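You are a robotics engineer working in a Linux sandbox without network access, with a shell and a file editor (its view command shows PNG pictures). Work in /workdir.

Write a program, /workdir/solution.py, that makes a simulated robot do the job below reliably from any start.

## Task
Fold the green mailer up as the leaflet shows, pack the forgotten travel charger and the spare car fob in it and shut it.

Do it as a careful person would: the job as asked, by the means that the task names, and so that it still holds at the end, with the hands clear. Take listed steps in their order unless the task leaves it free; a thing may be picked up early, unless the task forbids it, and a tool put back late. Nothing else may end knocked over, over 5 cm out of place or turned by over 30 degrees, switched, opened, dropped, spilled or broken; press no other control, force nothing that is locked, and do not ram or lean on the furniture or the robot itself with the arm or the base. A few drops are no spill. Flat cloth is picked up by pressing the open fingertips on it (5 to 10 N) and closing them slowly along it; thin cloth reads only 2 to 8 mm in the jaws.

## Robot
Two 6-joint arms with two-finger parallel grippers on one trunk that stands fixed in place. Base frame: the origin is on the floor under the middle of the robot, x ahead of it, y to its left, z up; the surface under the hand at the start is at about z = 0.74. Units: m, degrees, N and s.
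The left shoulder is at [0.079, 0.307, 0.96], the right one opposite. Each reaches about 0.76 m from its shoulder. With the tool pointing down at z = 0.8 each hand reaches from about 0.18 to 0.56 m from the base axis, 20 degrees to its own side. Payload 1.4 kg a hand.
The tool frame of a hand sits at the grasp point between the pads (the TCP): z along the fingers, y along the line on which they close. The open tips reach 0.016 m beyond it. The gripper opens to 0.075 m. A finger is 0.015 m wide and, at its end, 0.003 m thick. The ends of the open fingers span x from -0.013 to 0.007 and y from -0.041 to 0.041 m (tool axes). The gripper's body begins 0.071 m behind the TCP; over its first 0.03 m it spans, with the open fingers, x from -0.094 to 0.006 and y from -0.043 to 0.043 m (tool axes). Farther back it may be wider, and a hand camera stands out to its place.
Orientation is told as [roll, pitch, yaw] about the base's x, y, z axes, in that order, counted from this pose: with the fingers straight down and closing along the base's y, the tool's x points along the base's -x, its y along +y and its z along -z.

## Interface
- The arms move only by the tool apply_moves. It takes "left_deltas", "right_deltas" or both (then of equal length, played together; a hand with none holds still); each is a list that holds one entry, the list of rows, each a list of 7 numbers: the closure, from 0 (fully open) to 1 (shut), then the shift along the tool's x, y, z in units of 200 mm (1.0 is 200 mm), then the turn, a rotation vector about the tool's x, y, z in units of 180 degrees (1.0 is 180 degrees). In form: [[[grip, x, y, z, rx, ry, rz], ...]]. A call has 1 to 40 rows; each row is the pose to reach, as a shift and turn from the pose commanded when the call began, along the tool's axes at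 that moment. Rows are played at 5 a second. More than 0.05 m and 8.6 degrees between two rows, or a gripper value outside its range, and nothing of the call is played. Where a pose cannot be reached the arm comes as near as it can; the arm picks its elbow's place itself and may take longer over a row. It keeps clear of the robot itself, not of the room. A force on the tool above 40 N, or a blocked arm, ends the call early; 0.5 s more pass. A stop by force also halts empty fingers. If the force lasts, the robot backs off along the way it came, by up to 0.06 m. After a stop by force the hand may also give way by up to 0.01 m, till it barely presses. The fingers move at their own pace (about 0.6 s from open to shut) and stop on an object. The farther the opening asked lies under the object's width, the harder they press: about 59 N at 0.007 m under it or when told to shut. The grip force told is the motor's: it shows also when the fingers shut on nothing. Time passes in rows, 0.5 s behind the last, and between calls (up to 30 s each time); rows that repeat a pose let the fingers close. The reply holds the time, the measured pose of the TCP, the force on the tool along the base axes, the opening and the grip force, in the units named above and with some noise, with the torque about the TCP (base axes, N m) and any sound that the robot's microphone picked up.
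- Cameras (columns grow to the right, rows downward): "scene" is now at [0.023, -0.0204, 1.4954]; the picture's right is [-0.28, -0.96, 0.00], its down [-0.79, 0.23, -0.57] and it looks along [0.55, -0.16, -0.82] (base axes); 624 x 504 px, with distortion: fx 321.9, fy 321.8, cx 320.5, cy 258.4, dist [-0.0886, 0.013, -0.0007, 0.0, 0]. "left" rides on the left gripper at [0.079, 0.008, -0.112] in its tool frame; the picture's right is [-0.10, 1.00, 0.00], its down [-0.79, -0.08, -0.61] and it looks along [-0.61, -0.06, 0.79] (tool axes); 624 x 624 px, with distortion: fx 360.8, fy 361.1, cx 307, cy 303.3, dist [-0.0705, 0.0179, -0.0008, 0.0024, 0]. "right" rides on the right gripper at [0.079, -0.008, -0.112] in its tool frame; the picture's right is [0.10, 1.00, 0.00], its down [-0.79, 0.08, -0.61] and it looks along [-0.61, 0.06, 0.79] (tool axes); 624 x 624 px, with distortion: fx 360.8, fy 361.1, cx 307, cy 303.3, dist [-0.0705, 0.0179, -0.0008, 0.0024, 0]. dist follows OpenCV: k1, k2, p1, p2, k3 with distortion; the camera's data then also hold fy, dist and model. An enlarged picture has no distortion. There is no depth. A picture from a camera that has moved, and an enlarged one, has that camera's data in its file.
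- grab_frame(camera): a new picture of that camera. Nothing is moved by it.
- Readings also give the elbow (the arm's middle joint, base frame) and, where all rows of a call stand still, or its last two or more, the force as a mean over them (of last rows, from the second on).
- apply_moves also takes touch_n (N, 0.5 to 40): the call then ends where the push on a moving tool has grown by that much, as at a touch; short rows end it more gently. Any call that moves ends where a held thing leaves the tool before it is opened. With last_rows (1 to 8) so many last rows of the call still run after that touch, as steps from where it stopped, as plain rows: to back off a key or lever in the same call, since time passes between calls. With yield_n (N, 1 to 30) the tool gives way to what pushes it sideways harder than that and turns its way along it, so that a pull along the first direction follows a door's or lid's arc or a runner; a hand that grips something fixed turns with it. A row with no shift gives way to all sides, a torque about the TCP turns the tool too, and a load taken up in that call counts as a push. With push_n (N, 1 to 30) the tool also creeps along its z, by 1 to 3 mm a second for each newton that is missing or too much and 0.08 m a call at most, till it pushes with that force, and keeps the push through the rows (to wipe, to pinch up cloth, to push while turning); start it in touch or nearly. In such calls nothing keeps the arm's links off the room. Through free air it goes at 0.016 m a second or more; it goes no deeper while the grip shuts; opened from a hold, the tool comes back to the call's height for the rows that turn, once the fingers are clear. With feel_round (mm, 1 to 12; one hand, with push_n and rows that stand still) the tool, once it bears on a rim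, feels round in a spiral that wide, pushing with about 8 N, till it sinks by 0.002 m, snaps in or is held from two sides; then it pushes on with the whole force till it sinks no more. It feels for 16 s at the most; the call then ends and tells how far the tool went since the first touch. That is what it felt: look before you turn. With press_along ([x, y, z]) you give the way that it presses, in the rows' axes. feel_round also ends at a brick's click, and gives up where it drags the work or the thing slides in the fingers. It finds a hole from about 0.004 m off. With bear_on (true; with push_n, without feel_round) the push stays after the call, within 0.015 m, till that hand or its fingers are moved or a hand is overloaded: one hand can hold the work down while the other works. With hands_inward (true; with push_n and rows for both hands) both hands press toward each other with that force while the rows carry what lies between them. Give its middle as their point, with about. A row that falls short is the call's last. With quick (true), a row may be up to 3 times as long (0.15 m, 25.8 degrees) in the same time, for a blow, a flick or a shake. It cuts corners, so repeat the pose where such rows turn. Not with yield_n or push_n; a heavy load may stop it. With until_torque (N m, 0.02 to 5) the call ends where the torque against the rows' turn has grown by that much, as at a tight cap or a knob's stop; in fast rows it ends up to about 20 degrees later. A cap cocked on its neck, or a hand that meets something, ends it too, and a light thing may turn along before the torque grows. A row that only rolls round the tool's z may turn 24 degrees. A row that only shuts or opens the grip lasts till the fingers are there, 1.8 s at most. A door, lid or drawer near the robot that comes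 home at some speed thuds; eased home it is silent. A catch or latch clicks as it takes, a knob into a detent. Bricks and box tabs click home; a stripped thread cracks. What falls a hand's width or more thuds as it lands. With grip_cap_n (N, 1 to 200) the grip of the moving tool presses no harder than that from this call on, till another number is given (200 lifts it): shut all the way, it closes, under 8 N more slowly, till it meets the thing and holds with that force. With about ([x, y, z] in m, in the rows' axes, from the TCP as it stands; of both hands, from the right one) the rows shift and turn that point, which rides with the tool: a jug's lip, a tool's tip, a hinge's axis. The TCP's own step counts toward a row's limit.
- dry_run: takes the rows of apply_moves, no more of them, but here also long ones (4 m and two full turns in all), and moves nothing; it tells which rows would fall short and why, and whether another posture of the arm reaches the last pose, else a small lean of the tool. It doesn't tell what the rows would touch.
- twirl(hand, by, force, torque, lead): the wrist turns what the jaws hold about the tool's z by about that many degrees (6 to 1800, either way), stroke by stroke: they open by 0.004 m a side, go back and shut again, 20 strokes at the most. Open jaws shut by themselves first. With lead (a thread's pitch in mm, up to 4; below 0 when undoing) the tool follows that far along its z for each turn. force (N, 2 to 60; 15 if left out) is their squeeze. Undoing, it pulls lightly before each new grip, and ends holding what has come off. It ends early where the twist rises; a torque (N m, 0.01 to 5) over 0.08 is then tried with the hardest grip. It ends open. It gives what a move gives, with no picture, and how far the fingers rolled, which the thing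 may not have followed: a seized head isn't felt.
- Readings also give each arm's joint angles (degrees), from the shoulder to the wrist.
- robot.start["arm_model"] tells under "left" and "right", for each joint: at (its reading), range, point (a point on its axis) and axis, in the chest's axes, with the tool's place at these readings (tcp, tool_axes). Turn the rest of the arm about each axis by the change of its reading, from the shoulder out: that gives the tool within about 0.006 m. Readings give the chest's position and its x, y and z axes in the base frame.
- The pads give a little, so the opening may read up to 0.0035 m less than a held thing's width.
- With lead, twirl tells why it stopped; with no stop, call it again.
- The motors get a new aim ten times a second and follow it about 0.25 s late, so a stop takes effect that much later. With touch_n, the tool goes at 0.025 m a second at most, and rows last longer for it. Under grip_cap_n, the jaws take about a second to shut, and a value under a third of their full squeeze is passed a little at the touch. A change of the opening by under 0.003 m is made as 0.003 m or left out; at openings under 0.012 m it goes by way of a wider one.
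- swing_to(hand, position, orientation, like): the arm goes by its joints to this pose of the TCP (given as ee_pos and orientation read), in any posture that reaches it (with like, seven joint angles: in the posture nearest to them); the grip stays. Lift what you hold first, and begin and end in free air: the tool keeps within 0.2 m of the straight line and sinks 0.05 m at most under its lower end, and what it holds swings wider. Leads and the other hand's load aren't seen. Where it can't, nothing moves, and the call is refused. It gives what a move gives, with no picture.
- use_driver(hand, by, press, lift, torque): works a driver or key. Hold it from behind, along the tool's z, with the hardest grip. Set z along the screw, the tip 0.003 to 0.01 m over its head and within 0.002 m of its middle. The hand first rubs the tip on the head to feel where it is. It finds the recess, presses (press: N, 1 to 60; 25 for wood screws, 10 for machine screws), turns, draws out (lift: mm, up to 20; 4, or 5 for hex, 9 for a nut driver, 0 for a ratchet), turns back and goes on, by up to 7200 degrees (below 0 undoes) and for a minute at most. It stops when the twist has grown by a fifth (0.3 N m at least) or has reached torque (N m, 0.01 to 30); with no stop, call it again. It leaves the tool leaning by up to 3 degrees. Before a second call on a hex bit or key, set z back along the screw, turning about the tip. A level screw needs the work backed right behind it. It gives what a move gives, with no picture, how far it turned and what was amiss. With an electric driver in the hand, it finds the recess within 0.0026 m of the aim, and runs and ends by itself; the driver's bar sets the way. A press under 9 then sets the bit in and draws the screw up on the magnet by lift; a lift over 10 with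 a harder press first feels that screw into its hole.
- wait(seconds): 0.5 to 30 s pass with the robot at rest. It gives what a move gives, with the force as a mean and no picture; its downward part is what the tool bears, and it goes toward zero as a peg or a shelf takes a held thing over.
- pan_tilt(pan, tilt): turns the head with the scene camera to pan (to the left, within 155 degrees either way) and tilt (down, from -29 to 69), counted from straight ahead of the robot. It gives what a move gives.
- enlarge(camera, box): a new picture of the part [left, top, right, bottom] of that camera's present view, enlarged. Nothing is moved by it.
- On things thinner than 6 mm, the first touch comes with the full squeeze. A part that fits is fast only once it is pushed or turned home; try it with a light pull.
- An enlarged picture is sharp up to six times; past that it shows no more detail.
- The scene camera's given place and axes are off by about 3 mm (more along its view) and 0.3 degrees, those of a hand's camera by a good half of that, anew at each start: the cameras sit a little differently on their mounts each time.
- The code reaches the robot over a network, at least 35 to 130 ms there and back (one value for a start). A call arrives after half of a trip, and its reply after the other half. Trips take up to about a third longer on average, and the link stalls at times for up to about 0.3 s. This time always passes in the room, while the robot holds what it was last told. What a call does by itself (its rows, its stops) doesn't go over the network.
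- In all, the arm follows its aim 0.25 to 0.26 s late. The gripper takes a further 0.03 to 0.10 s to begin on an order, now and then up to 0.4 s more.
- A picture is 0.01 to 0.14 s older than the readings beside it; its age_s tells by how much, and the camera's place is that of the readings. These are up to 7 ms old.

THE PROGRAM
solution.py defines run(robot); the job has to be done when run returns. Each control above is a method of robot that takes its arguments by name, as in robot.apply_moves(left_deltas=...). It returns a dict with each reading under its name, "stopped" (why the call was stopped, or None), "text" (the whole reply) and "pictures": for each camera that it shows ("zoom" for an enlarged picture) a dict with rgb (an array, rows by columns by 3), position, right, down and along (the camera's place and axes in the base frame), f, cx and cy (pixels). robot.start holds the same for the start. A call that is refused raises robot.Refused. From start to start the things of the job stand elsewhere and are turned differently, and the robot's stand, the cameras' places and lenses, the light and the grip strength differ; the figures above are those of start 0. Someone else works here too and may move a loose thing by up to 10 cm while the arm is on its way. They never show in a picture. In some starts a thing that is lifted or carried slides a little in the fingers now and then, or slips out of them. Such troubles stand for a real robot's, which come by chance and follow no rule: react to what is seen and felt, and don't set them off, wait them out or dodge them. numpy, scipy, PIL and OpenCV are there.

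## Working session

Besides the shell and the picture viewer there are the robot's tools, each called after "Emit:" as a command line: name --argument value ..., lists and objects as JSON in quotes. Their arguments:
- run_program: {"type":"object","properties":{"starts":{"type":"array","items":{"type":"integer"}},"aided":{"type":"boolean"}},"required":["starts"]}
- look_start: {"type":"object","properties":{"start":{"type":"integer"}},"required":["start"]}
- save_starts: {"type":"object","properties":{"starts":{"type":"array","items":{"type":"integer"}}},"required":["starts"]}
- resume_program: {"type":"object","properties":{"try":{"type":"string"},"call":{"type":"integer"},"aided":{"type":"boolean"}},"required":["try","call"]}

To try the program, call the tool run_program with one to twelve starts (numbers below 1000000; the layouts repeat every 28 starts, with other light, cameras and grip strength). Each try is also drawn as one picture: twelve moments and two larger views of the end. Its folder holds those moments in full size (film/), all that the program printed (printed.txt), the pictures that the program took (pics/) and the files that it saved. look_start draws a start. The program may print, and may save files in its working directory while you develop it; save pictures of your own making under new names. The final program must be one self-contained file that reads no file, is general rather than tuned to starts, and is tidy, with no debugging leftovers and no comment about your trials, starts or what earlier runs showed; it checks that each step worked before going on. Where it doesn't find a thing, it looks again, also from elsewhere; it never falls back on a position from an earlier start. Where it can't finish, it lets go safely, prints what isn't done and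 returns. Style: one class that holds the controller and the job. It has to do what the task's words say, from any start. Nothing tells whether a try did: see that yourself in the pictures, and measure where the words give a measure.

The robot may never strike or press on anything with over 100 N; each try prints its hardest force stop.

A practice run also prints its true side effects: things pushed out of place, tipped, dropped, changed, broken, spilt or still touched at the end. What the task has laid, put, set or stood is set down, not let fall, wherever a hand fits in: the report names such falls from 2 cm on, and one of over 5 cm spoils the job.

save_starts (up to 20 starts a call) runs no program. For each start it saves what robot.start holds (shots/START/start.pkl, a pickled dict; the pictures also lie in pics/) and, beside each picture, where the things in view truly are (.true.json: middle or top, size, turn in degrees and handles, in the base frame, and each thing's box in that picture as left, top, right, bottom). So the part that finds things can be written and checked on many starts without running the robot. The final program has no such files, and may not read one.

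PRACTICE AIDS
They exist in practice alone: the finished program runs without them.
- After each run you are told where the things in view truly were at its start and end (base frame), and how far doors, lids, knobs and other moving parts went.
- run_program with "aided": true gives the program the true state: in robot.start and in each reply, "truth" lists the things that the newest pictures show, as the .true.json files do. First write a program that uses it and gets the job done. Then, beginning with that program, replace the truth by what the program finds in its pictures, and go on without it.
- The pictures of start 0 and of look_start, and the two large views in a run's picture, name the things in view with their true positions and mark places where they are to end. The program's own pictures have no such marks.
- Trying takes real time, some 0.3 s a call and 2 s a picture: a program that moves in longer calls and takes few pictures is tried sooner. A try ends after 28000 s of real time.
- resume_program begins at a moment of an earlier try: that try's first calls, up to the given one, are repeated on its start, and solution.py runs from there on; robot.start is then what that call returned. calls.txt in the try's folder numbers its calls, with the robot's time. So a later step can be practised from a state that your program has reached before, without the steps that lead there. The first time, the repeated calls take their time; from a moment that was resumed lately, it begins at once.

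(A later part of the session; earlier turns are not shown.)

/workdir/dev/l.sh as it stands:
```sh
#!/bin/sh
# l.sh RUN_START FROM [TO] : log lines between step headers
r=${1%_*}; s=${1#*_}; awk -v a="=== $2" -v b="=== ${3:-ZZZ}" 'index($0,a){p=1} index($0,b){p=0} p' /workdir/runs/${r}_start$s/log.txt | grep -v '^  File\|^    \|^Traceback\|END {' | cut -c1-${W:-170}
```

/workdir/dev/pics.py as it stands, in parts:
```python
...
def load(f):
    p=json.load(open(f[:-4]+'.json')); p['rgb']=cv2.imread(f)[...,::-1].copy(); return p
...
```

```bash
cd /workdir && W=220 dev/l.sh 052_26 "roll in" ; echo ------; W=220 dev/l.sh 052_13 "roll in"
```

```text
[163 t315] === roll in the left side (wall 771)
[164 t316]  r[71,67,165] e[-1,2,2] F[0,1,0] w2.2 |  x372 tilt3 RO3
[165 t318]  l[255,0,40] e[-1,-1,0] F[-2,-1,1] | 
[166 t320]  l[218,0,6] e[1,-1,-2] F[1,0,0] | 
[167 t321]  r[59,67,163] e[1,0,0] F[2,-2,8] w2.2 |  tilt0 LO5 LR3 LI2
[168 t323]  l[140,0,114] e[1,1,-2] F[2,2,-1] |  LO61 LR8 LI7
[169 t325]  l[47,0,93] e[2,1,1] F[-2,2,2] |  LFE95 LBE96 LO91 LR51 LI14
[170 t326]  l[43,0,55] e[1,2,2] F[-2,2,2] |  LBE94 LR79 LI34
[171 t328]  l[69,0,23] e[0,5,4] F[0,-1,1] w30.4 |  LFE89 LBE89 LO89 LR82 LI75
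[172 t328]  l[88,0,18] e[-2,6,9] F[-2,1,7] w8.3 |  LR67 LI113
[173 t331]  l[91,10,24] e[1,-4,0] F[-1,1,20] w9.6 |  LR77 LI103
[174 t334]   !! left hand out of reach, approached as far as the arm can: row 12 (row 12: the arm would meet the robot's body; short by 0.007 m and 1.0 degrees)
[174 t334]  l[91,10,24] e[1,-4,0] F[2,-1,15] w9.3 | 
[174 t334] WITHDRAW
RuntimeError: a move was cut short: a pose was out of reach
[175 t335]   !! stopped in row 3 (left hand): the force on the tool passed its limit at 40 N (the readings are from after the stop); the commanded pose is now the measured one
[181 t346]   !! right hand out of reach, approached as far as the arm can: row 5 (row 5: joint 4 at its end (1 is at the shoulder); short by 0.028 m and 0.0 degrees)
[183 t347] LOOK(3.0s) x394(+3.4) y17(+3.8) yaw-94(-0.6) F81(-2) B84(-0) T7(-2) LFE81(-8) LBE80(-9) LO91(+1) LR55(-21) LI65(-38) RFE89(+2) RBE95(+0)
[184 t354]  r[58,67,164] e[1,1,1] F[-1,0,0] |  x391 y13 yaw-93 T9 L0 RO0
[185 t356]  r[58,67,164] e[1,0,1] F[0,0,1] w2.2 |  x389 y15 T3
[186 t357]  r[58,67,164] e[1,-1,-1] F[1,0,6] w2.2 | 
[187 t357] LOOK(0.2s) x392(+3.8) y18(+2.8) yaw-94(-0.2) F82(-1) B84(-0) LFE81(-8) LBE80(-10) LO91(+1) LR55(-21) LI65(-38) RFE89(+2) RBE96(+1)
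[188 t359]  r[71,67,165] e[-1,1,2] F[2,0,2] w2.2 |  tilt3 RO3
[189 t361]  l[255,0,40] e[0,0,0] F[-2,-1,1] | 
[190 t363]  l[218,0,6] e[1,-2,-2] F[2,2,-2] | 
[191 t364]  r[59,67,163] e[0,0,0] F[0,-2,8] w2.2 |  tilt0
[192 t366]  l[140,0,114] e[-2,-2,0] F[2,1,-1] | 
[193 t367]  l[47,0,93] e[2,-4,-3] F[-2,1,0] | 
[194 t369]  l[43,0,55] e[7,-6,-6] F[0,1,1] | 
[195 t370]  l[69,0,23] e[11,-6,-5] F[-1,1,1] | 
[196 t371]  l[88,0,18] e[1,-4,1] F[-1,1,4] w8.3 | 
[197 t373]  l[94,0,17] e[0,-5,-1] F[-4,2,20] w9.6 | 
[198 t377]   !! left hand out of reach, approached as far as the arm can: row 15 (row 15: the arm would meet the robot's body; short by 0.005 m and 1.0 degrees)
[198 t377]   !! heard: click, click
[198 t377]  l[94,0,17] e[1,-8,-7] F[1,-2,20] w9.3 |  F85 LR80 LI100
[198 t377] WITHDRAW
RuntimeError: a move was cut short: a pose was out of reach
[199 t379]   !! left hand out of reach, approached as far as the arm can: row 6 (row 6: the arm would meet the robot's body; short by 0.024 m and 0.0 degrees)
[205 t390]   !! right hand out of reach, approached as far as the arm can: row 4 (row 4: joint 4 at its end (1 is at the shoulder); short by 0.017 m and 0.0 degrees)
[208 t391] RELOCATE x342(-0.7) y29(+2.8) yaw-91(+0.8) F82(-6) B84(-4) T3(-6) LFE81(-8) LBE80(-10) LO91(+1) LR55(-24) LI65(-35) RFE89(+2) RBE96(+1)
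[209 t391] LOOK(6.9s) x347(+4.0) y29(+3.4) yaw-92(-0.3) F86(-2) B89(+0) T7(-1) LFE81(-9) LBE80(-10) LO91(+1) LR98(+18) LI65(-35) RFE89(+2) RBE98(+3)
[210 t402]  r[58,67,164] e[-1,0,1] F[-3,0,0] |  x343 y26 T9 F88 B88 RO0
[211 t404]  r[58,67,164] e[-1,0,1] F[0,0,1] w2.2 |  tilt2 T3
[212 t406]  r[58,67,164] e[0,-1,-1] F[0,0,7] w2.2 | 
[213 t406] LOOK(0.3s) x348(+4.6) y29(+3.0) yaw-93(-0.6) F88(+1) B87(-1) LFE79(-11) LBE79(-11) LO90(+1) LR97(+18) LI65(-35) RFE88(+2) RBE98(+3)
[214 t407]  r[70,66,165] e[-1,1,1] F[1,0,1] w2.2 |  tilt4 RO4
[215 t409]  l[255,0,40] e[2,0,0] F[-1,-1,0] | 
[216 t411]  l[218,0,6] e[1,-1,-1] F[0,0,-1] | 
[217 t412]  r[58,66,163] e[1,-1,0] F[-1,0,7] w2.2 |  tilt1
[218 t414]  l[140,0,114] e[-1,-1,0] F[1,0,-1] | 
[219 t415]  l[47,0,93] e[3,-4,-3] F[-1,1,0] | 
[220 t417]  l[43,0,55] e[8,-7,-7] F[0,1,0] | 
[221 t418]  l[69,0,23] e[12,-6,-4] F[1,0,1] | 
[222 t419]  l[88,0,18] e[1,-2,1] F[-1,0,1] w8.6 |  L-1
[223 t421]   !! left hand out of reach, approached as far as the arm can: row 5 (row 5: the arm would meet the robot's body; short by 0.01 m and 2.0 degrees)
[223 t421]  l[93,2,16] e[0,-2,3] F[-1,0,9] w9.3 | 
[223 t421] WITHDRAW
RuntimeError: a move was cut short: a pose was out of reach
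[224 t423]   !! left hand out of reach, approached as far as the arm can: row 6 (row 6: the arm would meet the robot's body; short by 0.023 m and 0.0 degrees)
[225 t424]   !! left hand out of reach, approached as far as the arm can: row 1 (row 1: the arm would meet the robot's body; short by 0.02 m and 0.0 degrees)
[226 t425]   !! left hand out of reach, approached as far as the arm can: row 1 (row 1: the arm would meet the robot's body; short by 0.03 m and 0.0 degrees)
[227 t426]   !! stopped (left hand): the force on the tool passed its limit at 52 N (the readings are from after the stop); the commanded pose is now the measured one
[228 t428]   !! stopped in row 6 (left hand): the held thing left the tool; the commanded pose is now the measured one
[230 t432]   !! right hand out of reach, approached as far as the arm can: row 8 (row 8: joint 6 at its end (1 is at the shoulder); short by 0.025 m and 0.0 degrees)
[233 t433] RELOCATE x518(+32.6) y138(-54.0) yaw-54(+47.4) F88(+1) B87(-1) LFE79(-11) LBE79(-11) LO90(+1) LR97(+19) LI65(-36) RFE88(+2) RBE98(+3) RO-3(-6)
[234 t433] LOOK(5.4s) x518(+32.6) y138(-54.0) yaw-54(+47.4) F88(+1) B87(-1) LFE79(-11) LBE79(-11) LO90(+1) LR97(+19) LI65(-36) RFE88(+2) RBE98(+3) RO-3(-6)
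[234 t433] WITHDRAW
RuntimeError: a move was cut short: a pose was out of reach

During handling of the above exception, another exception occurred:

RuntimeError: the mailer does not look as it should
------
[173 t334] === roll in the right side (wall 792)
[174 t336]  l[69,67,164] e[-1,0,1] F[2,0,1] w2.1 |  tilt4 LO4
[175 t338]  r[255,0,40] e[0,0,1] F[-1,0,2] | 
[176 t340]  r[218,0,6] e[1,-1,-2] F[1,-2,0] | 
[177 t341]  l[57,67,162] e[0,-1,0] F[-1,2,4] w2.1 |  tilt0 RO5 RR3 RI3
[178 t344]  r[140,0,114] e[1,-1,-2] F[1,-1,-1] |  RO62 RR8 RI7
[179 t345]  r[47,0,93] e[2,0,1] F[-1,-2,1] |  RBE98 RFE97 RO91 RR52 RI14
[180 t347]  r[43,0,55] e[2,1,2] F[-1,-1,2] |  RBE96 RR82 RI32
[181 t348]  r[69,0,23] e[-1,3,2] F[0,1,3] |  RBE89 RFE89 RO89 RR83 RI76
[182 t349]  r[88,0,18] e[-1,4,7] F[-2,-2,5] w8.3 |  y4 RR68 RI112
[183 t352]  r[91,8,23] e[1,-6,-9] F[3,1,12] w9.1 |  B83 RR80 RI100
[184 t355]   !! right hand out of reach, approached as far as the arm can: row 12 (row 12: the arm would meet the robot's body; short by 0.005 m and 1.0 degrees)
[184 t355]  r[91,8,23] e[2,-7,-8] F[2,2,10] w9.4 | 
[184 t355] WITHDRAW
RuntimeError: a move was cut short: a pose was out of reach
[185 t358]   !! heard: click, click
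[187 t360]   !! left hand out of reach, approached as far as the arm can: row 5 (row 5: joint 4 at its end (1 is at the shoulder); short by 0.029 m and 0.0 degrees)
[189 t363]   !! right hand out of reach, approached as far as the arm can: row 6 (row 6: the arm would meet the robot's body; short by 0.023 m and 0.0 degrees)
[194 t369] RELOCATE x341(+4.3) y-26(+3.9) yaw-94(-0.5) F82(-6) B83(-5) L4(+4) T3(-8) LFE88(+3) LBE94(+2) RFE87(-2) RBE95(+6) RO-2(-92) RR2(-82) RI2(-93)
[195 t369] LOOK(6.7s) x345(+7.6) y-30(+0.4) yaw-93(+0.7) F86(-1) B88(+0) T9(-1) LFE87(+2) LBE94(+1) RFE81(-9) RBE80(-10) RO91(+1) RR90(+6) RI5(-90)
[196 t381]  l[58,67,164] e[-1,-1,0] F[-2,1,-1] |  x337 y-30 yaw-94 LO0 B88 L-0 T10 F88 RR84 RI95
[197 t382]  l[58,67,164] e[-1,-2,1] F[-1,-1,2] w2.1 |  x335 tilt3 T3
[198 t384]  l[58,67,164] e[0,-2,-1] F[0,0,7] w2.1 | 
[199 t384] LOOK(0.3s) x344(+9.1) y-30(+1.1) yaw-93(+1.1) F90(+2) B87(-1) LFE86(+0) LBE94(+1) RFE79(-10) RBE79(-10) RO90(+1) RR90(+6) RI5(-90)
[200 t386]  l[70,65,165] e[-2,0,1] F[-2,-1,1] w2.1 |  LO4
[201 t388]  r[255,0,40] e[2,-1,0] F[-3,2,0] | 
[202 t389]  r[218,0,6] e[1,-1,-1] F[1,-1,0] | 
[203 t390]  l[58,65,163] e[0,-2,0] F[-1,2,8] w2.1 | 
[204 t393]  r[140,0,114] e[-1,1,1] F[1,0,0] | 
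[205 t394]  r[47,0,93] e[3,-4,-4] F[0,-1,1] | 
[206 t396]  r[43,0,55] e[9,-8,-9] F[-1,-1,0] | 
[207 t397]  r[69,0,23] e[12,-6,-5] F[0,1,1] | 
[208 t398]  r[88,0,18] e[1,-2,1] F[-1,0,1] w8.6 |  y-33 tilt1 RO90 RI97
[209 t399]   !! right hand out of reach, approached as far as the arm can: row 3 (row 3: the arm would meet the robot's body; short by 0.011 m and 2.0 degrees)
[209 t399]  r[94,2,16] e[-1,-1,4] F[-1,0,4] w9.1 | 
[209 t399] WITHDRAW
RuntimeError: a move was cut short: a pose was out of reach
[212 t405]   !! left hand out of reach, approached as far as the arm can: row 5 (row 5: joint 4 at its end (1 is at the shoulder); short by 0.016 m and 0.0 degrees)
[214 t408]   !! right hand out of reach, approached as far as the arm can: row 6 (row 6: the arm would meet the robot's body; short by 0.024 m and 0.0 degrees)
[215 t409]   !! right hand out of reach, approached as far as the arm can: row 1 (row 1: the arm would meet the robot's body; short by 0.025 m and 0.0 degrees)
[216 t410]   !! right hand out of reach, approached as far as the arm can: row 1 (row 1: the arm would meet the robot's body; short by 0.029 m and 0.0 degrees)
[219 t411] RELOCATE x354(-27.4) y-200(+18.1) yaw-82(-12.6) F90(+2) B87(-1) T3(-7) LFE86(+1) LBE94(+2) LO-2(-5) RFE79(-10) RBE79(-10) RO90(+1) RR90(+8) RI5(-92)
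[220 t411] LOOK(7.0s) x389(+8.4) y-216(+2.5) yaw-69(+0.1) F87(-1) B89(+1) T10(+0) LFE86(+0) LBE93(+1) LO-2(-6) RFE75(-15) RBE74(-16) RO91(+1) RR30(-52) RI5(-92)
[221 t424]  l[58,67,164] e[0,-1,2] F[-2,2,-1] |  x381 y-218 yaw-69 LO-0 T10 RR82
[222 t425]  l[58,67,164] e[0,-1,2] F[-2,0,1] w2.1 |  T3
[223 t427]  l[58,67,164] e[1,-2,0] F[1,0,7] w2.1 | 
[224 t427] LOOK(0.3s) x391(+8.9) y-215(+2.1) yaw-69(+0.9) F88(+0) B89(+0) T4(+1) LFE86(+1) LBE93(+1) RFE73(-17) RBE73(-16) RO89(-0) RR31(-51) RI0(-97)
[225 t429]  l[71,65,166] e[-2,0,2] F[0,-1,1] w2.1 |  tilt4 LO4
[225 t429]  r[255,0,40] e[-34,-193,159] F[-1,1,-1] w34.6 | 
[225 t429] WITHDRAW
RuntimeError: the right hand cannot reach a place on its path
[231 t437] LOOK(2.9s) x391(+7.8) y-212(+2.2) yaw-70(+0.3) F87(-1) B89(+1) T10(-0) LFE85(-0) LBE93(+1) RFE75(-14) RBE74(-16) RO91(+1) RR92(+11) RI2(-95)
[231 t437] WITHDRAW
RuntimeError: it did not work in several tries
```

```bash
cd /workdir && sed -n 1,400p dev/prim.py | grep -n "def " ; grep -n "click" -B12 -A8 runs/040_start26/solution.py | tail -60; echo; tail -30 runs/041_start26/solution.py
```

```text
3:def d2(a): return A(np.cos(np.radians(a)),np.sin(np.radians(a)),0)
4:def tool(cam,tau=0,n=None,sig=0):
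8:def hold(b,h,u,v,R,N=12,up=40):
10:def edge_lift(b,h,E,n,cam,r,top,sig=0,rad=5,tan=1.5,k=0.,log=True):
16:    def arc(a,F=True):
22:def pry(b,h,E,n,cam,top,sig=0,press=24,cap=10,step=9):
39:def front_arc(b,a,F=True,u=60,sig=25,tau=20):
43:def front_arc(b,a,F=True,u=32,sig=33,tau=20):
48:def wrap(a): return (a+np.pi)%(2*np.pi)-np.pi
49:def drag(b,goal,N=7,tol=(.008,3),gain=1.35):
60:def tipW(n,cam,a,z,tau,w=0,F=None,g=1,sig=0,pt=None):
62:def wedge(b,h,n,cam,edge,tau=55,deep=14,w=0):
66:def away(b,*hs,z=.95):
68:def chain_pt(angs,lens,hinge,s):
75:def back_wall(b):
79:    def P(angs,s,tau,F=0):
88:def front_wall(b):
93:    def P(a,tau,F=0):
100:def pinchW(h,z=42,g=1,u=30,sig=35,F=None): return ((SG[h]*u,-57.5,z),tool(90-SG[h]*90,sig=sig),g,None,F)
101:def moved_W(W,R,c,d=0): return (R@(np.array(W[0],float)-c)+c+d,R@W[1],*W[2:])
102:def turn(b,goal):
109:def need(b,ok,what):
111:def pry(b,h,E,n,cam,top=25,press=27,t0=4.2):
115:    def tell(t): w=b.last[h+'_grip_width']; print(' ',t,b.true(h,PB(w))[0].round(1),b.true(h,PA(w))[0].round(1),w,b.last[h+'_grip_force']); return w
127:def side(h,W):
132:def sgo(b,h,path,**kw): return b.go(**{h:[side(h,W) for W in path]},**kw)
133:def ear_W(back,phi,F=0,gap=0,z=22,wall=80):
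138:def ears(b,h,hold=5):
148:def rollW(angs,s,tau,w,F=0,sig=25,v=0,gap=0):
152:def side_up(b,h):
163:def lidW(B=90,g=1,F=None,back=0,lid=0,dv=0):
166:def side_up(b,h,W0,sig=35):
177:def ears(b,h,hold=5,top=(137,145)):
187:def roll_in(b,h,G):
193:def cornerW(g=1,F=None,back=0):
195:def tuckW(T,g=1,F=None,back=0,lid=0,sig=65):
197:def wing_W(phi,F=0,gap=0):
200:def lid_pt(L,T,d,gap=0):
202:def item(b,name):
205:def pack(b,h,P,yaw,width):
210:def corner(b,h):
212:def wing(b,h,top=153):
217:def tuck(b,h):
221:def pushW(L,T,N=0,gap=0,d=34,u=0):
223:def stopW(gap=0,F=0,up=0): return ((-15,59+5.5+gap,48+up),tool(0,12,90,45),1,None,(0,-F,0))
224:def shut(b,h):
233:    def P(L,gap=0,N=0): p,t=chain_pt((90,L),(67.1,111.7),57.5,67.1+85); n=A(0,np.sin(t),-np.cos(t)); return (A(0,*p)+(4.5+gap)*n,tool(0,sig=35),1,None,-N*n)
237:def edgeW(L,T,sig,F=0,gap=0,c=16):
242:def topW(L,N=0,gap=0,s=88,tau=None):
245:def shut(b,h):

import sys; sys.path.insert(0,'/workdir/dev')
from prim import *
def body(b):
    b.fix(); h='right'; zoom=lambda: b.zoom(b.oB+A(0,0,.05),.14)
    P,R=b.true('left'); W0=(P,R,1,None,(0,0,-3))
    b.go(left=[W0],grip_cap_n=200)
    b.go(right=[lidW(86,0)]*2+[lidW(86,0,back=100),((230,80,120),tool(-90,60,0),1)],v=.15); b.say('released'); b.fix()
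    ears(b,h); zoom(); b.fix(); P,R=b.true('left'); W0=(P,R,1,None,(0,0,-3))
    G=side_up(b,h,W0,35); P,R=roll_in(b,h,G)
    W=(P,R,.5); W2=(W0[0],W0[1],.5); b.go(right=[W]*2+[(P+70*Z,R,.5),((200,-20,150),R,.5)],left=[W2]*2+[(W2[0]+70*Z,W2[1],.5),((-200,-20,150),W2[1],.5)],grip_cap_n=200); b.say('off'); zoom()
run=main(body,26,('040',106))
if __name__=='__main__':
    os.chdir('/tmp'); run(Fake(26))
```

```bash
cd /workdir && sed -n 160,195p dev/prim.py; cat runs/040_start26/printed.txt | tail -30; cat runs/041_start26/printed.txt | tail -40; cat runs/039_start26/printed.txt | tail -20; cat runs/039_start26/solution.py | tail -20
```

```text
    G([((15,6,6),48,60,0,.3,0),((35,10,10),49,60,0,.5,8),((55,18,15),50,50,0,.7,18)],v=.1); b.say('up55',[h]); b.expect(**{h[0].upper()+'O':60})
    G([((75,28,24),51,35,35,.8),((88,38,34),52,20,75,1)],v=.08); b.say('up88',[h])
    return G
def lidW(B=90,g=1,F=None,back=0,lid=0,dv=0):
    R=tool(0,sig=55); W=(A(74,57.5,119.5)-R[:,2]*back,R,g,None,F)
    return moved_W(moved_W(W,rx(lid),A(0,57.5,68.5)),rx(B-90),A(0,57.5,1.5),A(0,dv,0))
def side_up(b,h,W0,sig=35):
    o=OTHER[h]; Wl=moved_W(W0[:4],ry(4*SG[o]),A(96*SG[o],0,0))
    T=lambda a,z:((a,0,z),tool(-90,55,0),1)
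    b.go(**{o:[Wl],h:[side(h,T(255,40))]},v=.15); b.say('tilt')
    sgo(b,h,[T(252,7),T(218,6)],v=.08); b.say('under',[h])
    b.go(**{o:[W0]},v=.08); b.say('down')
    b.smooth=1
    G=lambda p,**kw: sgo(b,h,[rollW(*x[:5],sig=x[5] if len(x)>5 else sig) for x in p],**kw)
    G([((15,6,6),48,60,0,.3,0),((35,10,10),49,60,0,.5,10),((55,18,15),50,50,0,.7,24)],v=.1); b.say('up55',[h]); b.expect(**{h[0].upper()+'O':60})
    G([((75,28,24),51,35,35,.8),((88,38,34),52,20,75,1)],v=.08); b.say('up88')
    return G
def ears(b,h,hold=5,top=(137,145)):
    S=h[0].upper()
    for back in (1,0):
        E=lambda *a,**k: ear_W(back,*a,wall=87,**k); nm=S+'FB'[back]+'E'
        W=E(0,gap=14); up=lambda W,d:(W[0]+d,*W[1:3])
        sgo(b,h,[up(W,A(70,0,30)),up(W,A(25,0,8)),W] if back else [up(W,A(10,0,70)),W],v=.2); b.say('at',[h])
        sgo(b,h,[E(a,a/80) for a in (0,30,60,90)],v=.1); b.say('90',[h]); b.expect(**{nm:135})
        sgo(b,h,[E(a,a/75) for a in (115,top[back])],v=.08); b.say('140',[h])
        b.call('wait',seconds=hold); b.say('held',[h]); b.expect(**{nm:80})
        sgo(b,h,[E(a) for a in (115,90,65)]+[up(E(65),A(60,0,40 if back else 15))]+([((190,-60,90),tool(0,sig=47),1)] if back else [((230,-20,60),tool(-90,55,0),1)]),v=.15); b.say('back',[h])
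def roll_in(b,h,G):
    G([((90,46,44),52,12,75,1.1),((90,57,55),52,8,75,1.3),((90,68,66),52,4,55,1.5),((90,80,78),52,0,32,1.5)],v=.06); b.say('248',[h])
    b.smooth=0; W=rollW((90,90,90),52,0,9,sig=35); sgo(b,h,[(W[0],W[1],1,W[3])]*2,grip_cap_n=200); b.say('squeeze',[h]); print(b.last[h+'_grip_width'])
    P,R=b.true(h); b.go(**{h:[(P,R,1,None,(0,0,-6)),(P-A(0,0,5),R,1,None,(0,0,-17))]},grip_cap_n=10,v=.06); b.say('seat',[h]); print(b.last[h+'_grip_width'])
    P,R=b.true(h); return P,R
HB=A(0,57.5,68.6); HT=A(0,57.5,180.3)
def cornerW(g=1,F=None,back=0):
    R=tool(0,sig=45); return (A(58,57.5,164)-R[:,2]*back,R,g,None,F)
def tuckW(T,g=1,F=None,back=0,lid=0,sig=65):
[-89.9746   8.5086  25.1545]
[105 t178 w7] push8 l[-91,7,24] e[-1,-1,2] F[-1,-4,11] | box[4,-9]-1 B84 F84 L1 LBE90 LFE90 LI110 LO90 LT70 T5
0.009 14.5
  !! heard: click, click
[106 t180 w16] push16 l[-91,5,20] e[-1,-4,-1] F[0,-1,18] | box[4,-9]-1 B86 F87 LBE90 LFE90 LI99 LO90 LT81 T5
0.0093 11.3
  !! left hand out of reach, approached as far as the arm can: row 3 (row 3: the arm would meet the robot's body; short by 0.017 m and 3.0 degrees)
None
[107 t181 w22] FAIL l[-93,0,11] e[-3,-9,-10] F[1,1,19] | box[4,-9]0 B86 F88 L-2 LBE90 LFE90 LI98 LO90 LT83 T5
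[109 t185 w21] released l[-95,16,23] e[1,3,3] F[-1,0,5] r[230,79,120] e[0,-1,0] F[-2,-4,0] | box[0,0]0 B86 F88 LBE90 LFE90 LI99 LO90 LT81 RW-1
[110 t187 w26] at r[123,78,23] e[0,0,1] F[1,-1,1] | box[0,0]0 B87 LBE90 LFE90 LI99 LO90 LT81 RW-1
[111 t188 w32] 90 r[99,22,20] e[0,0,-2] F[2,1,0] | box[-1,-2]0 B87 LBE90 LFE90 LI99 LO90 LT82 RBE86 RW-1
[112 t190 w37] 140 r[63,35,25] e[0,5,3] F[1,-1,0] | box[-1,-1]0 B87 LBE90 LFE90 LI99 LO90 LT82 RBE147 RW-1
[113 t195 w56] held r[63,35,25] e[0,5,3] F[1,-1,0] | box[-1,-1]0 B87 LBE90 LFE90 LI99 LO90 LT82 RBE147 RW-1
[114 t200 w71] back r[190,-60,89] e[0,0,-1] F[0,-1,0] | box[-1,-1]0 B87 F88 LBE90 LFE90 LI99 LO90 LT82
[115 t201 w77] at r[122,-76,24] e[-1,3,2] F[0,-1,1] | box[-1,-1]0 B87 F88 LBE90 LFE90 LI99 LO90 LT82
[116 t203 w83] 90 r[101,-29,21] e[2,-7,-1] F[1,-2,0] | box[-1,0]0 B87 LBE90 LFE90 LI99 LO90 LT81 RBE86 RFE80
[117 t204 w88] 140 r[66,-32,22] e[-1,-5,0] F[1,0,0] | box[-1,0]0 B87 F89 LBE90 LFE90 LI99 LO90 LT81 RBE86 RFE145
[118 t210 w105] held r[66,-32,22] e[-1,-5,0] F[1,0,0] | box[-1,0]0 B87 F89 LBE90 LFE90 LI99 LO90 LT81 RBE86 RFE145
[119 t214 w118] back r[230,-20,60] e[0,0,0] F[1,2,0] | box[-1,0]0 B87 F89 LBE90 LFE90 LI99 LO90 LT81
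[121 t215 w125] tilt l[-95,16,23] e[1,1,1] F[0,1,3] r[254,0,42] e[-1,0,2] F[-1,-2,1] | box[0,-1]0 tilt3 B87 F89 LBE90 LFE90 LI99 LO90 LT81
[122 t217 w131] under r[221,0,4] e[3,0,-2] F[-1,-2,1] | box[-1,0]0 tilt3 B87 F89 LBE90 LFE90 LI99 LO90 LT81 RI1 RO2 RT1
[123 t218 w134] down l[-94,15,23] e[0,0,1] F[0,1,3] r[221,0,4] e[3,0,-2] F[1,0,0] | box[-1,0]0 B87 F89 LBE90 LFE90 LI99 LO90 LT81 RI3 RO6 RT3
[124 t220 w142] up55 r[141,1,112] e[1,1,-1] F[2,4,-2] | box[-1,0]0 B87 LBE90 LFE90 LI99 LO90 LT82 RBE86 RFE87 RI6 RO62 RT7 RW-1
[125 t222 w148] up88 l[-95,15,23] e[-1,0,0] F[1,0,4] r[51,0,92] e[5,0,-1] F[2,0,3] | box[-1,0]0 B87 LBE90 LFE90 LI99 LO90 LT81 RBE90 RFE90 RI13 RO90 RT57 RW-1
[126 t224 w157] 248 r[67,4,26] e[-1,4,4] F[-3,1,2] | box[0,-1]0 B88 F89 LBE90 LFE90 LI99 LO90 LT81 RBE90 RFE90 RI59 RO90 RT99
[127 t225 w161] squeeze r[82,6,27] e[-6,6,10] F[-2,0,4] | box[-3,2]1 B86 LBE90 LFE90 LI99 LO90 LT81 RBE90 RFE90 RI109 RO90 RT71
0.0086
  !! heard: click, click
[128 t227 w172] seat r[87,7,24] e[1,-4,-1] F[-1,-1,17] | box[-3,2]1 B88 LBE90 LFE90 LI99 LO90 LT81 RBE90 RFE90 RI99 RO90 RT81
0.0093
stopped in row 2 (right hand): the force on the tool passed its limit at 40 N (the readings are from after the stop); the commanded pose is now the measured one
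[129 t228 w176] FAIL l[-98,15,21] e[102,35,-129] F[1,1,1] r[97,-5,11] e[-103,15,-139] F[1,0,2] | box[-3,1]1 B89 LBE90 LFE90 LI99 LO90 LT81 RBE90 RFE90 RI98 RO90 RT81
[109 t185 w6] over l[-79,1,75] e[-1,1,1] F[0,1,1] | box[10,2]-4 B82 F84 LBE90 LFE90 LI110 LO90 LT69
[110 t186 w8] press3 l[-78,0,73] e[0,0,7] F[-1,0,5] | box[10,2]-4 B82 F84 LBE90 LFE90 LI110 LO90 LT69
[111 t187 w11] press7 l[-79,0,72] e[-1,0,6] F[-1,-1,8] | box[10,2]-4 B82 F84 LBE90 LFE90 LI110 LO90 LT69
[112 t188 w13] press12 l[-79,0,70] e[-1,0,4] F[-1,-1,14] | box[10,2]-4 B82 F84 LBE90 LFE90 LI110 LO90 LT69
[113 t189 w17] press20 l[-80,-1,69] e[-2,-1,3] F[-2,0,22] | box[10,2]-4 B83 F84 LBE90 LFE90 LI109 LO90 LT70
[115 t192 w23] off l[-200,-2,148] e[0,-2,-2] F[0,-1,-2] | box[8,0]-4 LBE90 LFE90 LI109 LO90 LT70
import sys; sys.path.insert(0,'/workdir/dev')
from prim import *
def body(b):
    b.fix(); h='left'; zoom=lambda: b.zoom(b.oB+A(0,.07,.05),.12)
    W=lambda z,N=0:((90,0,z),tool(-90,0,0,35),1,None,(0,0,-N))
    W=lambda z,N=0:((91,0,z),tool(0,sig=0),1,None,(0,0,-N))
    W=lambda z,N=0:((78,0,z-6),tool(-90,65,0),1,None,(0,0,-N))
    sgo(b,h,[W(100),W(80)]); b.say('over',[h])
    for N in (3,7,12,20):
        sgo(b,h,[W(72,N)],v=.06); b.say('press%d'%N,[h]); b.zoom(b.oB+A(0,.07,.05),.12) if N==20 else 0
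    sgo(b,h,[W(100),((200,0,150),tool(-90,30,0),1)]); b.say('off',[h]); zoom()
run=main(body,26,('038',107))
if __name__=='__main__':
    os.chdir('/tmp'); run(Fake(26))
```

```bash
cd /workdir && cat dev/fake.py dev/reach.py dev/m.py; ls runs/052_start26 runs/052_start26/pics | head -80
```

```text
"""offline run of job.py: kinematics only. usage: fake.py START[,START] [audit]"""
import sys,pickle,json,os,time
sys.path.insert(0,'/workdir'); sys.path.insert(0,'/workdir/dev')
from job import *
import job
from model import hand_pts,poly_d,tube
from scipy.spatial import cKDTree
np.set_printoptions(precision=0,suppress=True,linewidth=200)
class Robot:
    class Refused(Exception): pass
    def __init__(s,k): s.start=pickle.load(open(f'/workdir/shots/{k}/start.pkl','rb'))
END={'kink the front':{'front':11},'kink the tuck':{'tuck':12},'raise the back':{'back':78},'raise the front':{'front':84},'turn the mailer to':{'back':71},'bend the tuck':{'tuck':44},'lower':{'lid':48},'curl':{'tuck':63},'tuck the':{'lid':68,'tuck':104},'press':{'lid':90,'tuck':90}}
class Fake(MailerJob):
    def __init__(s,k,audit=False):
        MailerJob.__init__(s,Robot(k)); s.k=k; s.audit=audit; s.t=0; s.reading=dict(s.reading); s.w=2
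        T={t['name'].split()[-1]:t for t in json.load(open(f'/workdir/shots/{k}/pics/000_scene.true.json'))['things']}
        if 'fob' not in T: T['fob']=dict(centre=[.5,-.55],yaw=30)
        f=lambda t:dict(x=1000*t['centre'][0],y=1000*t['centre'][1],yaw=t['yaw'])
        s.it={n:f(T[n]) for n in ITEMS}; s.m0=dict(dict.fromkeys(CREASES,0.),**f(T['mailer'])); s.packed=set(); s.q=dict(s.posture); s.low=(99,''); s.what=''; s.end={}; s.slow=False; s.log=[]
        s.scene=s.take_view('scene',s.reading['pictures']['scene']); s.cur=None; s.hits={}; s.n=0
    def call(s,name,**kw):
        s.t+=kw.get('seconds',.2); return dict(text='',stopped=None)
    def grab(s): return s.scene
    def find_blank(s,v): return dict(s.m0)
    def look(s,r=None):
        if r is not None: s.mailer.update(s.end)
    def relocate(s): pass
    def read_table(s,v):
        MailerJob.read_table(s,v); s.back_limit=max(665,s.front_edge+470); c=s.cells; s.room=np.minimum.reduce([c[...,0]-s.front_edge,s.back_limit-c[...,0],480-c[...,1],c[...,1]+580]).clip(0)
    def sight_blank(s,h): s.sightings[h].append(0)
    def fit_errors(s,h): return [0]*len(s.sightings[h])
    def find_item(s,n): s.rest(); s.cur=n; return s.it[n]
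    def hand_view(s,h): pass
    def item_candidates(s,v,n): return []
    def fit_item(s,v,n,*a): return s.it[n],.9
    def take(s,h,n,*a):
        s.w=ITEMS[n][1]; R=a[1].axes; s.log.append(f'take {n[0]}{h[0]} cam{bearing(R[:,0]):.0f} lean{np.degrees(np.arccos(-R[2,2])):.0f} at({a[0]["x"]:.0f},{a[0]["y"]:.0f},{a[0]["yaw"]:.0f})'); return MailerJob.take(s,h,n,*a)
    def set_down(s,h,way,frame):
        if frame is None: s.packed.add(s.cur); s.it[s.cur]=dict(x=0,y=0,yaw=0)
        else:
            w=mirrored(way) if h=='left' else way; s.it[s.cur]=dict(x=w.at[1],y=-w.at[0],yaw=bearing(w.axes[:,0])-90); s.log.append(f'parked {vec(w.at[1],-w.at[0])}')
        MailerJob.set_down(s,h,way,frame); s.w=2
    def is_packed(s,n): return n in s.packed
    def width(s,h): return 70 if s.what.startswith('kink') else s.w
    def read_pose(s,h): return s.command[h][:2] if hasattr(s,'command') else MailerJob.read_pose(s,h)
    def where(s,h,point=(0,0,TIP),frame=None):
        keep=s.command[h]; s.command[h]=(*s.ideal[h][:2],keep[2]); r=MailerJob.where(s,h,point,frame); s.command[h]=keep; return r
    def withdraw(s):
        if s.what: raise SystemError(s.what)
    def attempt(s,step):
        s.what=step.what; s.slow=False; s.n=0
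        s.end=next((dict(v) for k,v in END.items() if step.what.startswith(k)),{})
        if step.what.endswith(('ear','wing')): s.end={step.what.split('the ')[1]:93}
        MailerJob.attempt(s,step)
        if s.audit: print(f'{s.t:.0f} {step.what}')
    def move(s,paths,speed=180,frame=None,squeeze=200,glide=False):
        if squeeze==10: s.clicks+=2
        s.n+=1; s.ideal=getattr(s,'ideal',dict(s.command)); goals={}
        for h,p in paths.items():
            goals[h]=[]
            for w in p+p[-1:]*(max(map(len,paths.values()))-len(p)):
                q,m=s.plan(h,s.placed(h,w,frame)); s.joints_for(h,s.placed(h,w,frame))
                if m<3: print('  MARGIN',s.k,s.what,s.n,h,round(m),s.placed(h,w,frame).at,q)
                if m<s.low[0]: s.low=(round(m),s.what,s.n)
                q=s.joints_for(h,s.placed(h,w._replace(force=(0,0,0)),frame)); goals[h].append((*s.forward(h,q)[:2],w.gap))
        s.goals=goals; s.speed=speed; MailerJob.move(s,paths,speed,frame,squeeze,glide)
    def play(s,goals,speed,squeeze=200,glide=False):
        rows={h:[] for h in goals}
        for leg in zip(*s.goals.values()):
            st=[s.ideal[h] for h in goals]; tr=[turn_of(a[1].T@g[1]) for a,g in zip(st,leg)]
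            n=int(np.ceil(max(1,*(np.linalg.norm(t)/min(8,speed/10) for t in tr),*(5*np.linalg.norm(g[0]-a[0])/speed for a,g in zip(st,leg))))); s.t+=n*.2
            n*=2 if s.audit else 1
            for h,a,g,t in zip(goals,st,leg,tr):
                rows[h]+=[(a[0]+f*(g[0]-a[0]),a[1]@spin(t,f),g[2]) for f in np.arange(1,n+1)/n]; s.ideal[h]=g
        s.t+=.6
        for h in goals: s.command[h]=goals[h][-1]
        if speed<=120: s.slow=True
        hits={}; N=len(rows[h])
        def note(k,d,i):
            if k not in hits or d<hits[k][0]: hits[k]=(d,i)
        for i in range(N):
            C={}
            for h in HANDS:
                if h in rows:
                    keep=s.posture[h]; s.posture[h]=s.q[h]; q,m=s.inverse(h,*rows[h][i][:2]); s.posture[h]=keep
                    if m<1: note(f'{h[0]}:IK',m,i)
                    if m>-99: s.q[h]=q
                C[h]=s.cloud(h,s.q[h],rows[h][i][2] if h in rows else s.ideal[h][2])
                if h not in rows: continue
                X,L=C[h]; k=(X[:,2]<900)&(X[:,2]>780)
                if k.any() and X[k,0].min()<165: note(h[0]+':plate',X[k,0].min()-150,i)
                j=np.where(np.isin(L,('tip','fin')),1e4,X[:,2]).argmin()
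                if X[j,2]<748: note(f'{h[0]}:table/{L[j]}',X[j,2]-740,i)
                k=(X[:,2]<1050)&(np.abs(X[:,1])<200)
                if k.any() and X[k,0].max()>650: note(h[0]+':leaflet',665-X[k,0].max(),i)
                for n,f in s.it.items():
                    if n==s.cur and s.what.endswith((n,'way')): continue
                    d=np.linalg.norm((np.abs((X-(f['x'],f['y'],750))@spin(UP,f['yaw']))-vec(*ITEMS[n])/2).clip(0),axis=1).min()
                    if d<12: note(f'{h[0]}:{n}',d,i)
                if s.audit and s.mailer and speed>120:
                    for nm,(R,t) in s.panel_frames({**s.mailer,**(s.end if s.slow else {})}).items():
                        Y=(X-t)@R; k=np.abs(Y[:,2])<14
                        if not k.any(): continue
                        d=np.hypot(poly_d(PANELS[nm][3][:,:2],Y[k,:2]),Y[k,2])-1.5
                        for part in set(L[k][d<8]): note(f'{h[0]}:{nm}/{part}',d[L[k]==part].min(),i)
            if np.linalg.norm(C['left'][0][0]-C['right'][0][0])<450:
                d,j=cKDTree(C['left'][0]).query(C['right'][0],distance_upper_bound=30); m=d.argmin()
                if d[m]<30: note(f"arms {C['left'][1][j[m]]}/{C['right'][1][m]}",d[m],i)
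        if hits: print(f'  {s.k} {s.what} [{s.n}/{N}]',', '.join(f'{k} {d:.0f}@{i}' for k,(d,i) in hits.items()))
    HP={}
    def cloud(s,h,q,w):
        arm=s.arms[h]; turn,shift,P,W=np.eye(3),np.zeros(3),[],[]
        for p,a,c in zip(arm['points'],arm['axes'],q-arm['at']):
            P.append(turn@p+shift); W.append(turn@a); st=spin(a,c); shift,turn=shift+turn@(p-st@p),turn@st
        p,R=turn@arm['tcp']+shift,turn@arm['tool']; w=round(w/5)*5
        if w not in s.HP: X,L=hand_pts(w); k=(L!='wrist')|(X[:,2]>-170); s.HP[w]=(X[k],L[k])
        X,L=s.HP[w]
        if not s.audit: return p+X[::3]@R.T,L[::3]
        j5=p+R@vec(-44,0,-166); o=unit(P[4]-j5); T=lambda a,b,r:1000*tube(a/1000,b/1000,r/1000)
        parts=[('fore',T(P[2],P[3],36)),('j4',T(P[3]-45*W[3],P[3]+45*W[3],34)),('j45',T(P[3],j5,33)),('motor',T(j5,j5+85*o,33))]
        return np.vstack([p+X@R.T]+[x for _,x in parts]),np.concatenate([L]+[[n]*len(x) for n,x in parts])
if __name__=='__main__':
    for k in (range(28) if sys.argv[1]=='all' else map(int,sys.argv[1].split(','))):
        j=Fake(k,len(sys.argv)>2)
        try: j.run()
        except SystemError as e: print('FAILED',k,e)
        print(k,'t%.0f'%j.t,'edge',j.front_edge,j.back_limit,j.low,j.log,flush=True)
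"""reach.py [margin]: for every waypoint, the range of the mailer's x at which it keeps the margin (yaw +-3, y +-8)"""
import sys,io,contextlib; sys.path[:0]=['/workdir','/workdir/dev']
from fake import *
M=float(sys.argv[1]) if len(sys.argv)>1 else 6; W=[]
class G(Fake):
    def attempt(s,step):
        if step.what.startswith('clear'): return
        if step.what.startswith('pack'): s.it={'charger':dict(x=550,y=300,yaw=0),'fob':dict(x=550,y=-330,yaw=0)}
        if step.what.startswith('turn the flat'): s.mailer.update(s.goal); return
        Fake.attempt(s,step)
    def play(s,goals,*a,**k):
        for h in goals: s.command[h]=goals[h][-1]; s.ideal[h]=s.goals[h][-1]
    def move(s,paths,speed=180,frame=None,*a,**k):
        if frame is not AHEAD and not s.what.startswith('learn'):
            fr=sys._getframe(1)
            for h,p in paths.items():
                for i,w in enumerate(p): W.append((s.what,fr.f_code.co_name,fr.f_lineno,i,h,w,dict(frame or s.site())))
        Fake.move(s,paths,speed,frame,*a,**k)
j=G(26)
with contextlib.redirect_stdout(io.StringIO()): j.run()
seen=set()
for what,fn,line,i,h,w,f in W:
    key=(fn,line,i,tuple(np.round(w.at/6)),tuple(np.round(w.axes[:,2]*8)))
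    if key in seen: continue
    seen.add(key); A=abs(f['y'])>20; need=(372,430) if A else (372,408)
    def ok(x):
        r=[j.plan(h,j.placed(h,w,dict(f,x=x,y=f['y']+dy,yaw=f['yaw']+dw))) for dy,dw in((8,3),(-8,-3),(8,-3),(-8,3))]; return min(r,key=lambda a:a[1])
    bad=[(x,ok(x)) for x in need]; bad=[(x,r) for x,r in bad if r[1]<M]
    for x,r in bad:
        st=-5 if x>390 else 5; lim=next((x2 for x2 in range(x,x+14*st,st) if ok(x2)[1]>=M),None)
        print(f'{what[:22]:22} {fn}:{line}[{i}] {h[0]} at{w.at} {"max" if st<0 else "min"} x {lim} q{r[0]}')
import sys; from pics import *
# m.py cols W run_start:n,n,f3 ...   (call numbers; fK = film frame)
ims=[];lab=[]
for a in sys.argv[3:]:
    r,ns=a.split(':'); d=rundir(r); P=picmap(d)
    for n in ns.split(','):
        ims.append(cv2.imread(P[max(k for k in P if k<=int(n))] if n[0]!='f' else sorted(glob.glob(f'{d}/film/*'))[int(n[1:])])); lab.append(f'{r[4:]}:{n}')
montage(ims,int(sys.argv[1]),int(sys.argv[2]),lab)
runs/052_start26:
calls.txt
film
film.png
log.txt
meta.pkl
pics
printed.txt
solution.py
state_112.pkl
state_118.pkl
state_124.pkl
state_137.pkl
state_150.pkl
state_163.pkl
state_23.pkl
state_27.pkl
state_41.pkl
state_46.pkl
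state_5.pkl
state_58.pkl
state_76.pkl
state_85.pkl
state_99.pkl

runs/052_start26/pics:
000_left.json
000_left.png
000_right.json
000_right.png
000_scene.json
000_scene.png
003_scene.json
003_scene.png
004_scene.json
004_scene.png
005_zoom.json
005_zoom.png
007_left.json
007_left.png
008_right.json
008_right.png
011_left.json
011_left.png
012_right.json
012_right.png
015_left.json
015_left.png
016_right.json
016_right.png
019_left.json
019_left.png
020_right.json
020_right.png
022_left.json
022_left.png
023_right.json
023_right.png
026_zoom.json
026_zoom.png
027_zoom.json
027_zoom.png
029_scene.json
029_scene.png
030_zoom.json
030_zoom.png
031_zoom.json
031_zoom.png
033_scene.json
033_scene.png
034_zoom.json
034_zoom.png
036_right.json
036_right.png
046_scene.json
046_scene.png
047_zoom.json
047_zoom.png
048_zoom.json
048_zoom.png
```

```bash
cd /workdir && python3 - <<'X'
import pickle
d=pickle.load(open('dev/dry.pkl','rb'))
print(type(d), len(d))
it=list(d.items()) if isinstance(d,dict) else list(d)
import collections
seen=set()
for x in it:
    s=str(x)
    k=s[-60:]
    import re
    k=re.sub(r'[-\d.]+','',s)[-90:]
    if k in seen: continue
    seen.add(k); print(s[:900]); print()
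    if len(seen)>5: break
X
sed -n 172,177p runs/052_start26/calls.txt | cut -c1-400; grep -l dry_run runs/*/solution.py; grep -n "dry" dev/*.py | head
```

```text
<class 'list'> 700
(array([ 0.32557547, -0.22352145,  0.76570869]), array([[ 0.15756376, -0.98750645,  0.00216035],
       [-0.98731658, -0.15748955,  0.02007504],
       [-0.019484  , -0.00529604, -0.99979614]]), array([ 0.42376301,  0.40364597,  2.29712028,  0.43056939,  1.55335649,
       -1.30539126]), 'every row is in reach')

(array([ 0.38297536, -0.33762177,  0.84454335]), array([[-0.98562259, -0.16893268, -0.00314081],
       [-0.16571832,  0.96290975,  0.2129372 ],
       [-0.03294773,  0.2103962 , -0.97706084]]), array([-0.17730017,  0.50617987,  1.74950327,  0.92749921,  1.36018158,
       -0.35202115]), 'every row is in reach')

(array([ 0.23685991, -0.15351011,  0.76407267]), array([[-0.81425355, -0.57667933,  0.06657409],
       [-0.56518671,  0.81370581,  0.13581913],
       [-0.13249581,  0.07296441, -0.98849434]]), array([0.63591587, 0.28607698, 2.47828152, 0.24225489, 1.5009541 ,
       0.02872174]), "right hand would fall short: row 1 (row 1: the arm would meet the robot's body; short by 0.006 m and 1.0 degrees; no clear posture reaches the last pose from here; it does with the tool turned by [-15.0, 3.0, -1.0] degrees about the base axes)")

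(array([ 0.31393287, -0.18328342,  0.86550196]), array([[-0.85079801, -0.3637954 ,  0.37920399],
       [ 0.16593788,  0.49870102,  0.85074198],
       [-0.49860543,  0.78673388, -0.3639264 ]]), array([-0.1395608 ,  0.12733201,  2.69276   , -0.29342021,  0.46172073,
        0.10301744]), 'every row is in reach')

(array([ 0.33004751, -0.17571361,  0.77071245]), array([[-0.69359608,  0.45400314,  0.55929029],
       [ 0.7203221 ,  0.44549471,  0.5316677 ],
       [-0.00778206,  0.77163179, -0.63602187]]), array([ 0.02010705,  0.55636913,  2.8299061 , -0.9752258 ,  1.02340558,
        1.03440501]), 'every row is in reach')

(array([0.28196459, 0.06286944, 0.86691054]), array([[-0.74001749,  0.61511753,  0.27203774],
       [ 0.6723329 ,  0.66539903,  0.32436491],
       [ 0.01850889,  0.42293563, -0.90597068]]), array([0.92798006, 0.30879126, 2.03289773, 0.36332018, 1.5939786 ,
       1.66420322]), 'every row is in reach')

172 328.5 s apply_moves
173 330.7 s apply_moves
174 333.6 s apply_moves
175 335.0 s apply_moves
176 337.4 s apply_moves
177 339.4 s apply_moves
runs/020_start4/solution.py
runs/021_start4/solution.py
```

```bash
cd /workdir && grep -n "dry" -B6 -A10 runs/021_start4/solution.py | head -60; python3 - <<'X'
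import pickle,re,collections
import numpy as np
d=pickle.load(open('dev/dry.pkl','rb'))
c=collections.Counter(re.sub(r'[-\d.]+','#',x[3])[:110] for x in d)
for k,v in c.most_common(): print(v,k)
# body failures: camera x,z and wrist x,z
for x in d:
    if 'body' in x[3]:
        p,R=x[0]*1000,x[1]
        m=re.search(r'short by ([\d.]+)',x[3])
        if float(m.group(1))<0.012: print(np.round(p),'cam',np.round(p+R@[79,0,-112]),'wr',np.round(p+R@[-44,0,-166]),np.round(np.degrees(x[2])),m.group(1))
X
```

```text
4-    rng=np.random.default_rng(0); K=b.K['right']; p0,R0_,_=b.cmd['right']; out=[]; t0=time.time()
5-    while len(out)<700 and time.time()-t0<400:
6-        P=A(rng.uniform(.16,.42),rng.uniform(-.35,.12),rng.uniform(.745,.86)); t=rng.uniform(0,70); az=rng.uniform(150,290); yaw=np.radians(rng.uniform(60,300))
7-        R=lean(t,az,(np.cos(yaw),np.sin(yaw),0)); p=P-R[:,2]*TIP; q,e=K.ik(p,R)
8-        if e>1e-4 or K.margin(q).min()<2 and np.delete(K.margin(q),2).min()<2 or q[2]>np.radians(174): continue
9-        rows=[[0.,*map(float,R0_.T@(p-p0)/.2),*map(float,logR(R0_.T@R)/np.pi)]]
10:        r=b.r.dry_run(right_deltas=[rows]); out.append((p,R,q,r['text']))
11-        if len(out)<4: print(r['text'],list(r))
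12:    pickle.dump(out,open('dry.pkl','wb')); print(len(out),time.time()-t0)
13-run=main(body)
504 every row is in reach
196 right hand would fall short: row # (row #: the arm would meet the robot's body; short by # m and # degrees; no
[ 237. -154.  764.] cam [ 165. -213.  864.] wr [ 262. -151.  934.] [ 36.  16. 142.  14.  86.   2.] 0.006
[270.  92. 816.] cam [284. -18. 897.] wr [200.  58. 970.] [ 69.  29. 112.   9.  96. -55.] 0.011
[ 251. -128.  784.] cam [162. -64. 867.] wr [ 204. -165.  945.] [ 43.   2. 157.   2. 106.  95.] 0.007
[ 247. -345.  867.] cam [ 150. -308.  957.] wr [ 236. -375. 1036.] [-23. -17. 145.  37.  81.   9.] 0.011
[382. -24. 775.] cam [ 300. -131.  802.] wr [226. -29. 847.] [ 59.  49. 137. -68. 127. -59.] 0.007
[ 221. -243.  833.] cam [ 218. -320.  946.] wr [ 190. -199.  996.] [ 38. -16. 154.  35.  95. -62.] 0.005
[ 204. -194.  853.] cam [ 125. -246.  952.] wr [ 216. -178. 1024.] [ 38. -12. 144.  39.  92.   2.] 0.011
[ 246. -261.  765.] cam [ 194. -169.  852.] wr [ 191. -280.  927.] [  9.  -5. 173.  -8. 101.  86.] 0.004
[ 181. -200.  873.] cam [ 135. -145.  990.] wr [ 210. -247. 1036.] [ 19. -21. 147.  53.  86.  72.] 0.01
[ 234. -317.  818.] cam [ 148. -378.  905.] wr [ 191. -273.  978.] [ 12. -27. 167.  17.  97. -45.] 0.007
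[379.  23. 768.] cam [322. -95. 807.] wr [229.  -5. 846.] [ 60.  50. 132. -61. 119. -66.] 0.005
[ 166. -170.  860.] cam [  72. -156.  959.] wr [ 186. -160. 1031.] [ 48. -13. 143.  48.  99.  52.] 0.009
[ 224. -322.  780.] cam [ 135. -265.  867.] wr [ 206. -343.  949.] [-17.  -9. 166.   7.  88.  25.] 0.008
[ 273. -181.  782.] cam [ 168. -208.  866.] wr [ 256. -152.  951.] [ 37.  11. 144.  12. 104.  11.] 0.003
[ 254. -207.  856.] cam [ 142. -285.  865.] wr [ 223. -345.  953.] [-15.  -7. 163.   2.  29. -11.] 0.008
[ 239. -296.  778.] cam [ 132. -276.  861.] wr [ 222. -329.  946.] [-10.  -5. 164.   3.  81.  14.] 0.01
[ 297. -323.  801.] cam [ 176. -353.  858.] wr [ 252. -330.  966.] [ -9.  -6. 159.  -2.  79. -22.] 0.007
[ 244. -219.  799.] cam [ 126. -261.  854.] wr [ 129. -133.  893.] [ 68.  19. 159.  -3. 147.  -0.] 0.011
[236.  82. 781.] cam [135.  75. 874.] wr [199. -41. 895.] [ 62.  31. 143. -37.  96. 108.] 0.005
[ 206. -137.  843.] cam [119. -96. 940.] wr [ 197. -180. 1009.] [ 41. -15. 151.  30.  96.  80.] 0.003
[273.  99. 835.] cam [142.  82. 870.] wr [204.  38. 980.] [ 67.  24. 119.   1. 117.  64.] 0.009
[ 186. -291.  850.] cam [ 118. -336.  961.] wr [ 218. -265. 1017.] [ 12. -18. 150.  47.  90. -23.] 0.011
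[ 230. -114.  777.] cam [ 229. -230.  851.] wr [ 221. -136.  947.] [ 46.   8. 149.   5.  76. -45.] 0.005
[ 193. -126.  835.] cam [  87. -194.  889.] wr [ 161. -167.  998.] [ 53. -22. 160.  11.  96.  23.] 0.011
[180. -44. 840.] cam [ 102. -152.  872.] wr [ 220. -188.  925.] [ 35.  12. 167. -49.  44.  43.] 0.01
```

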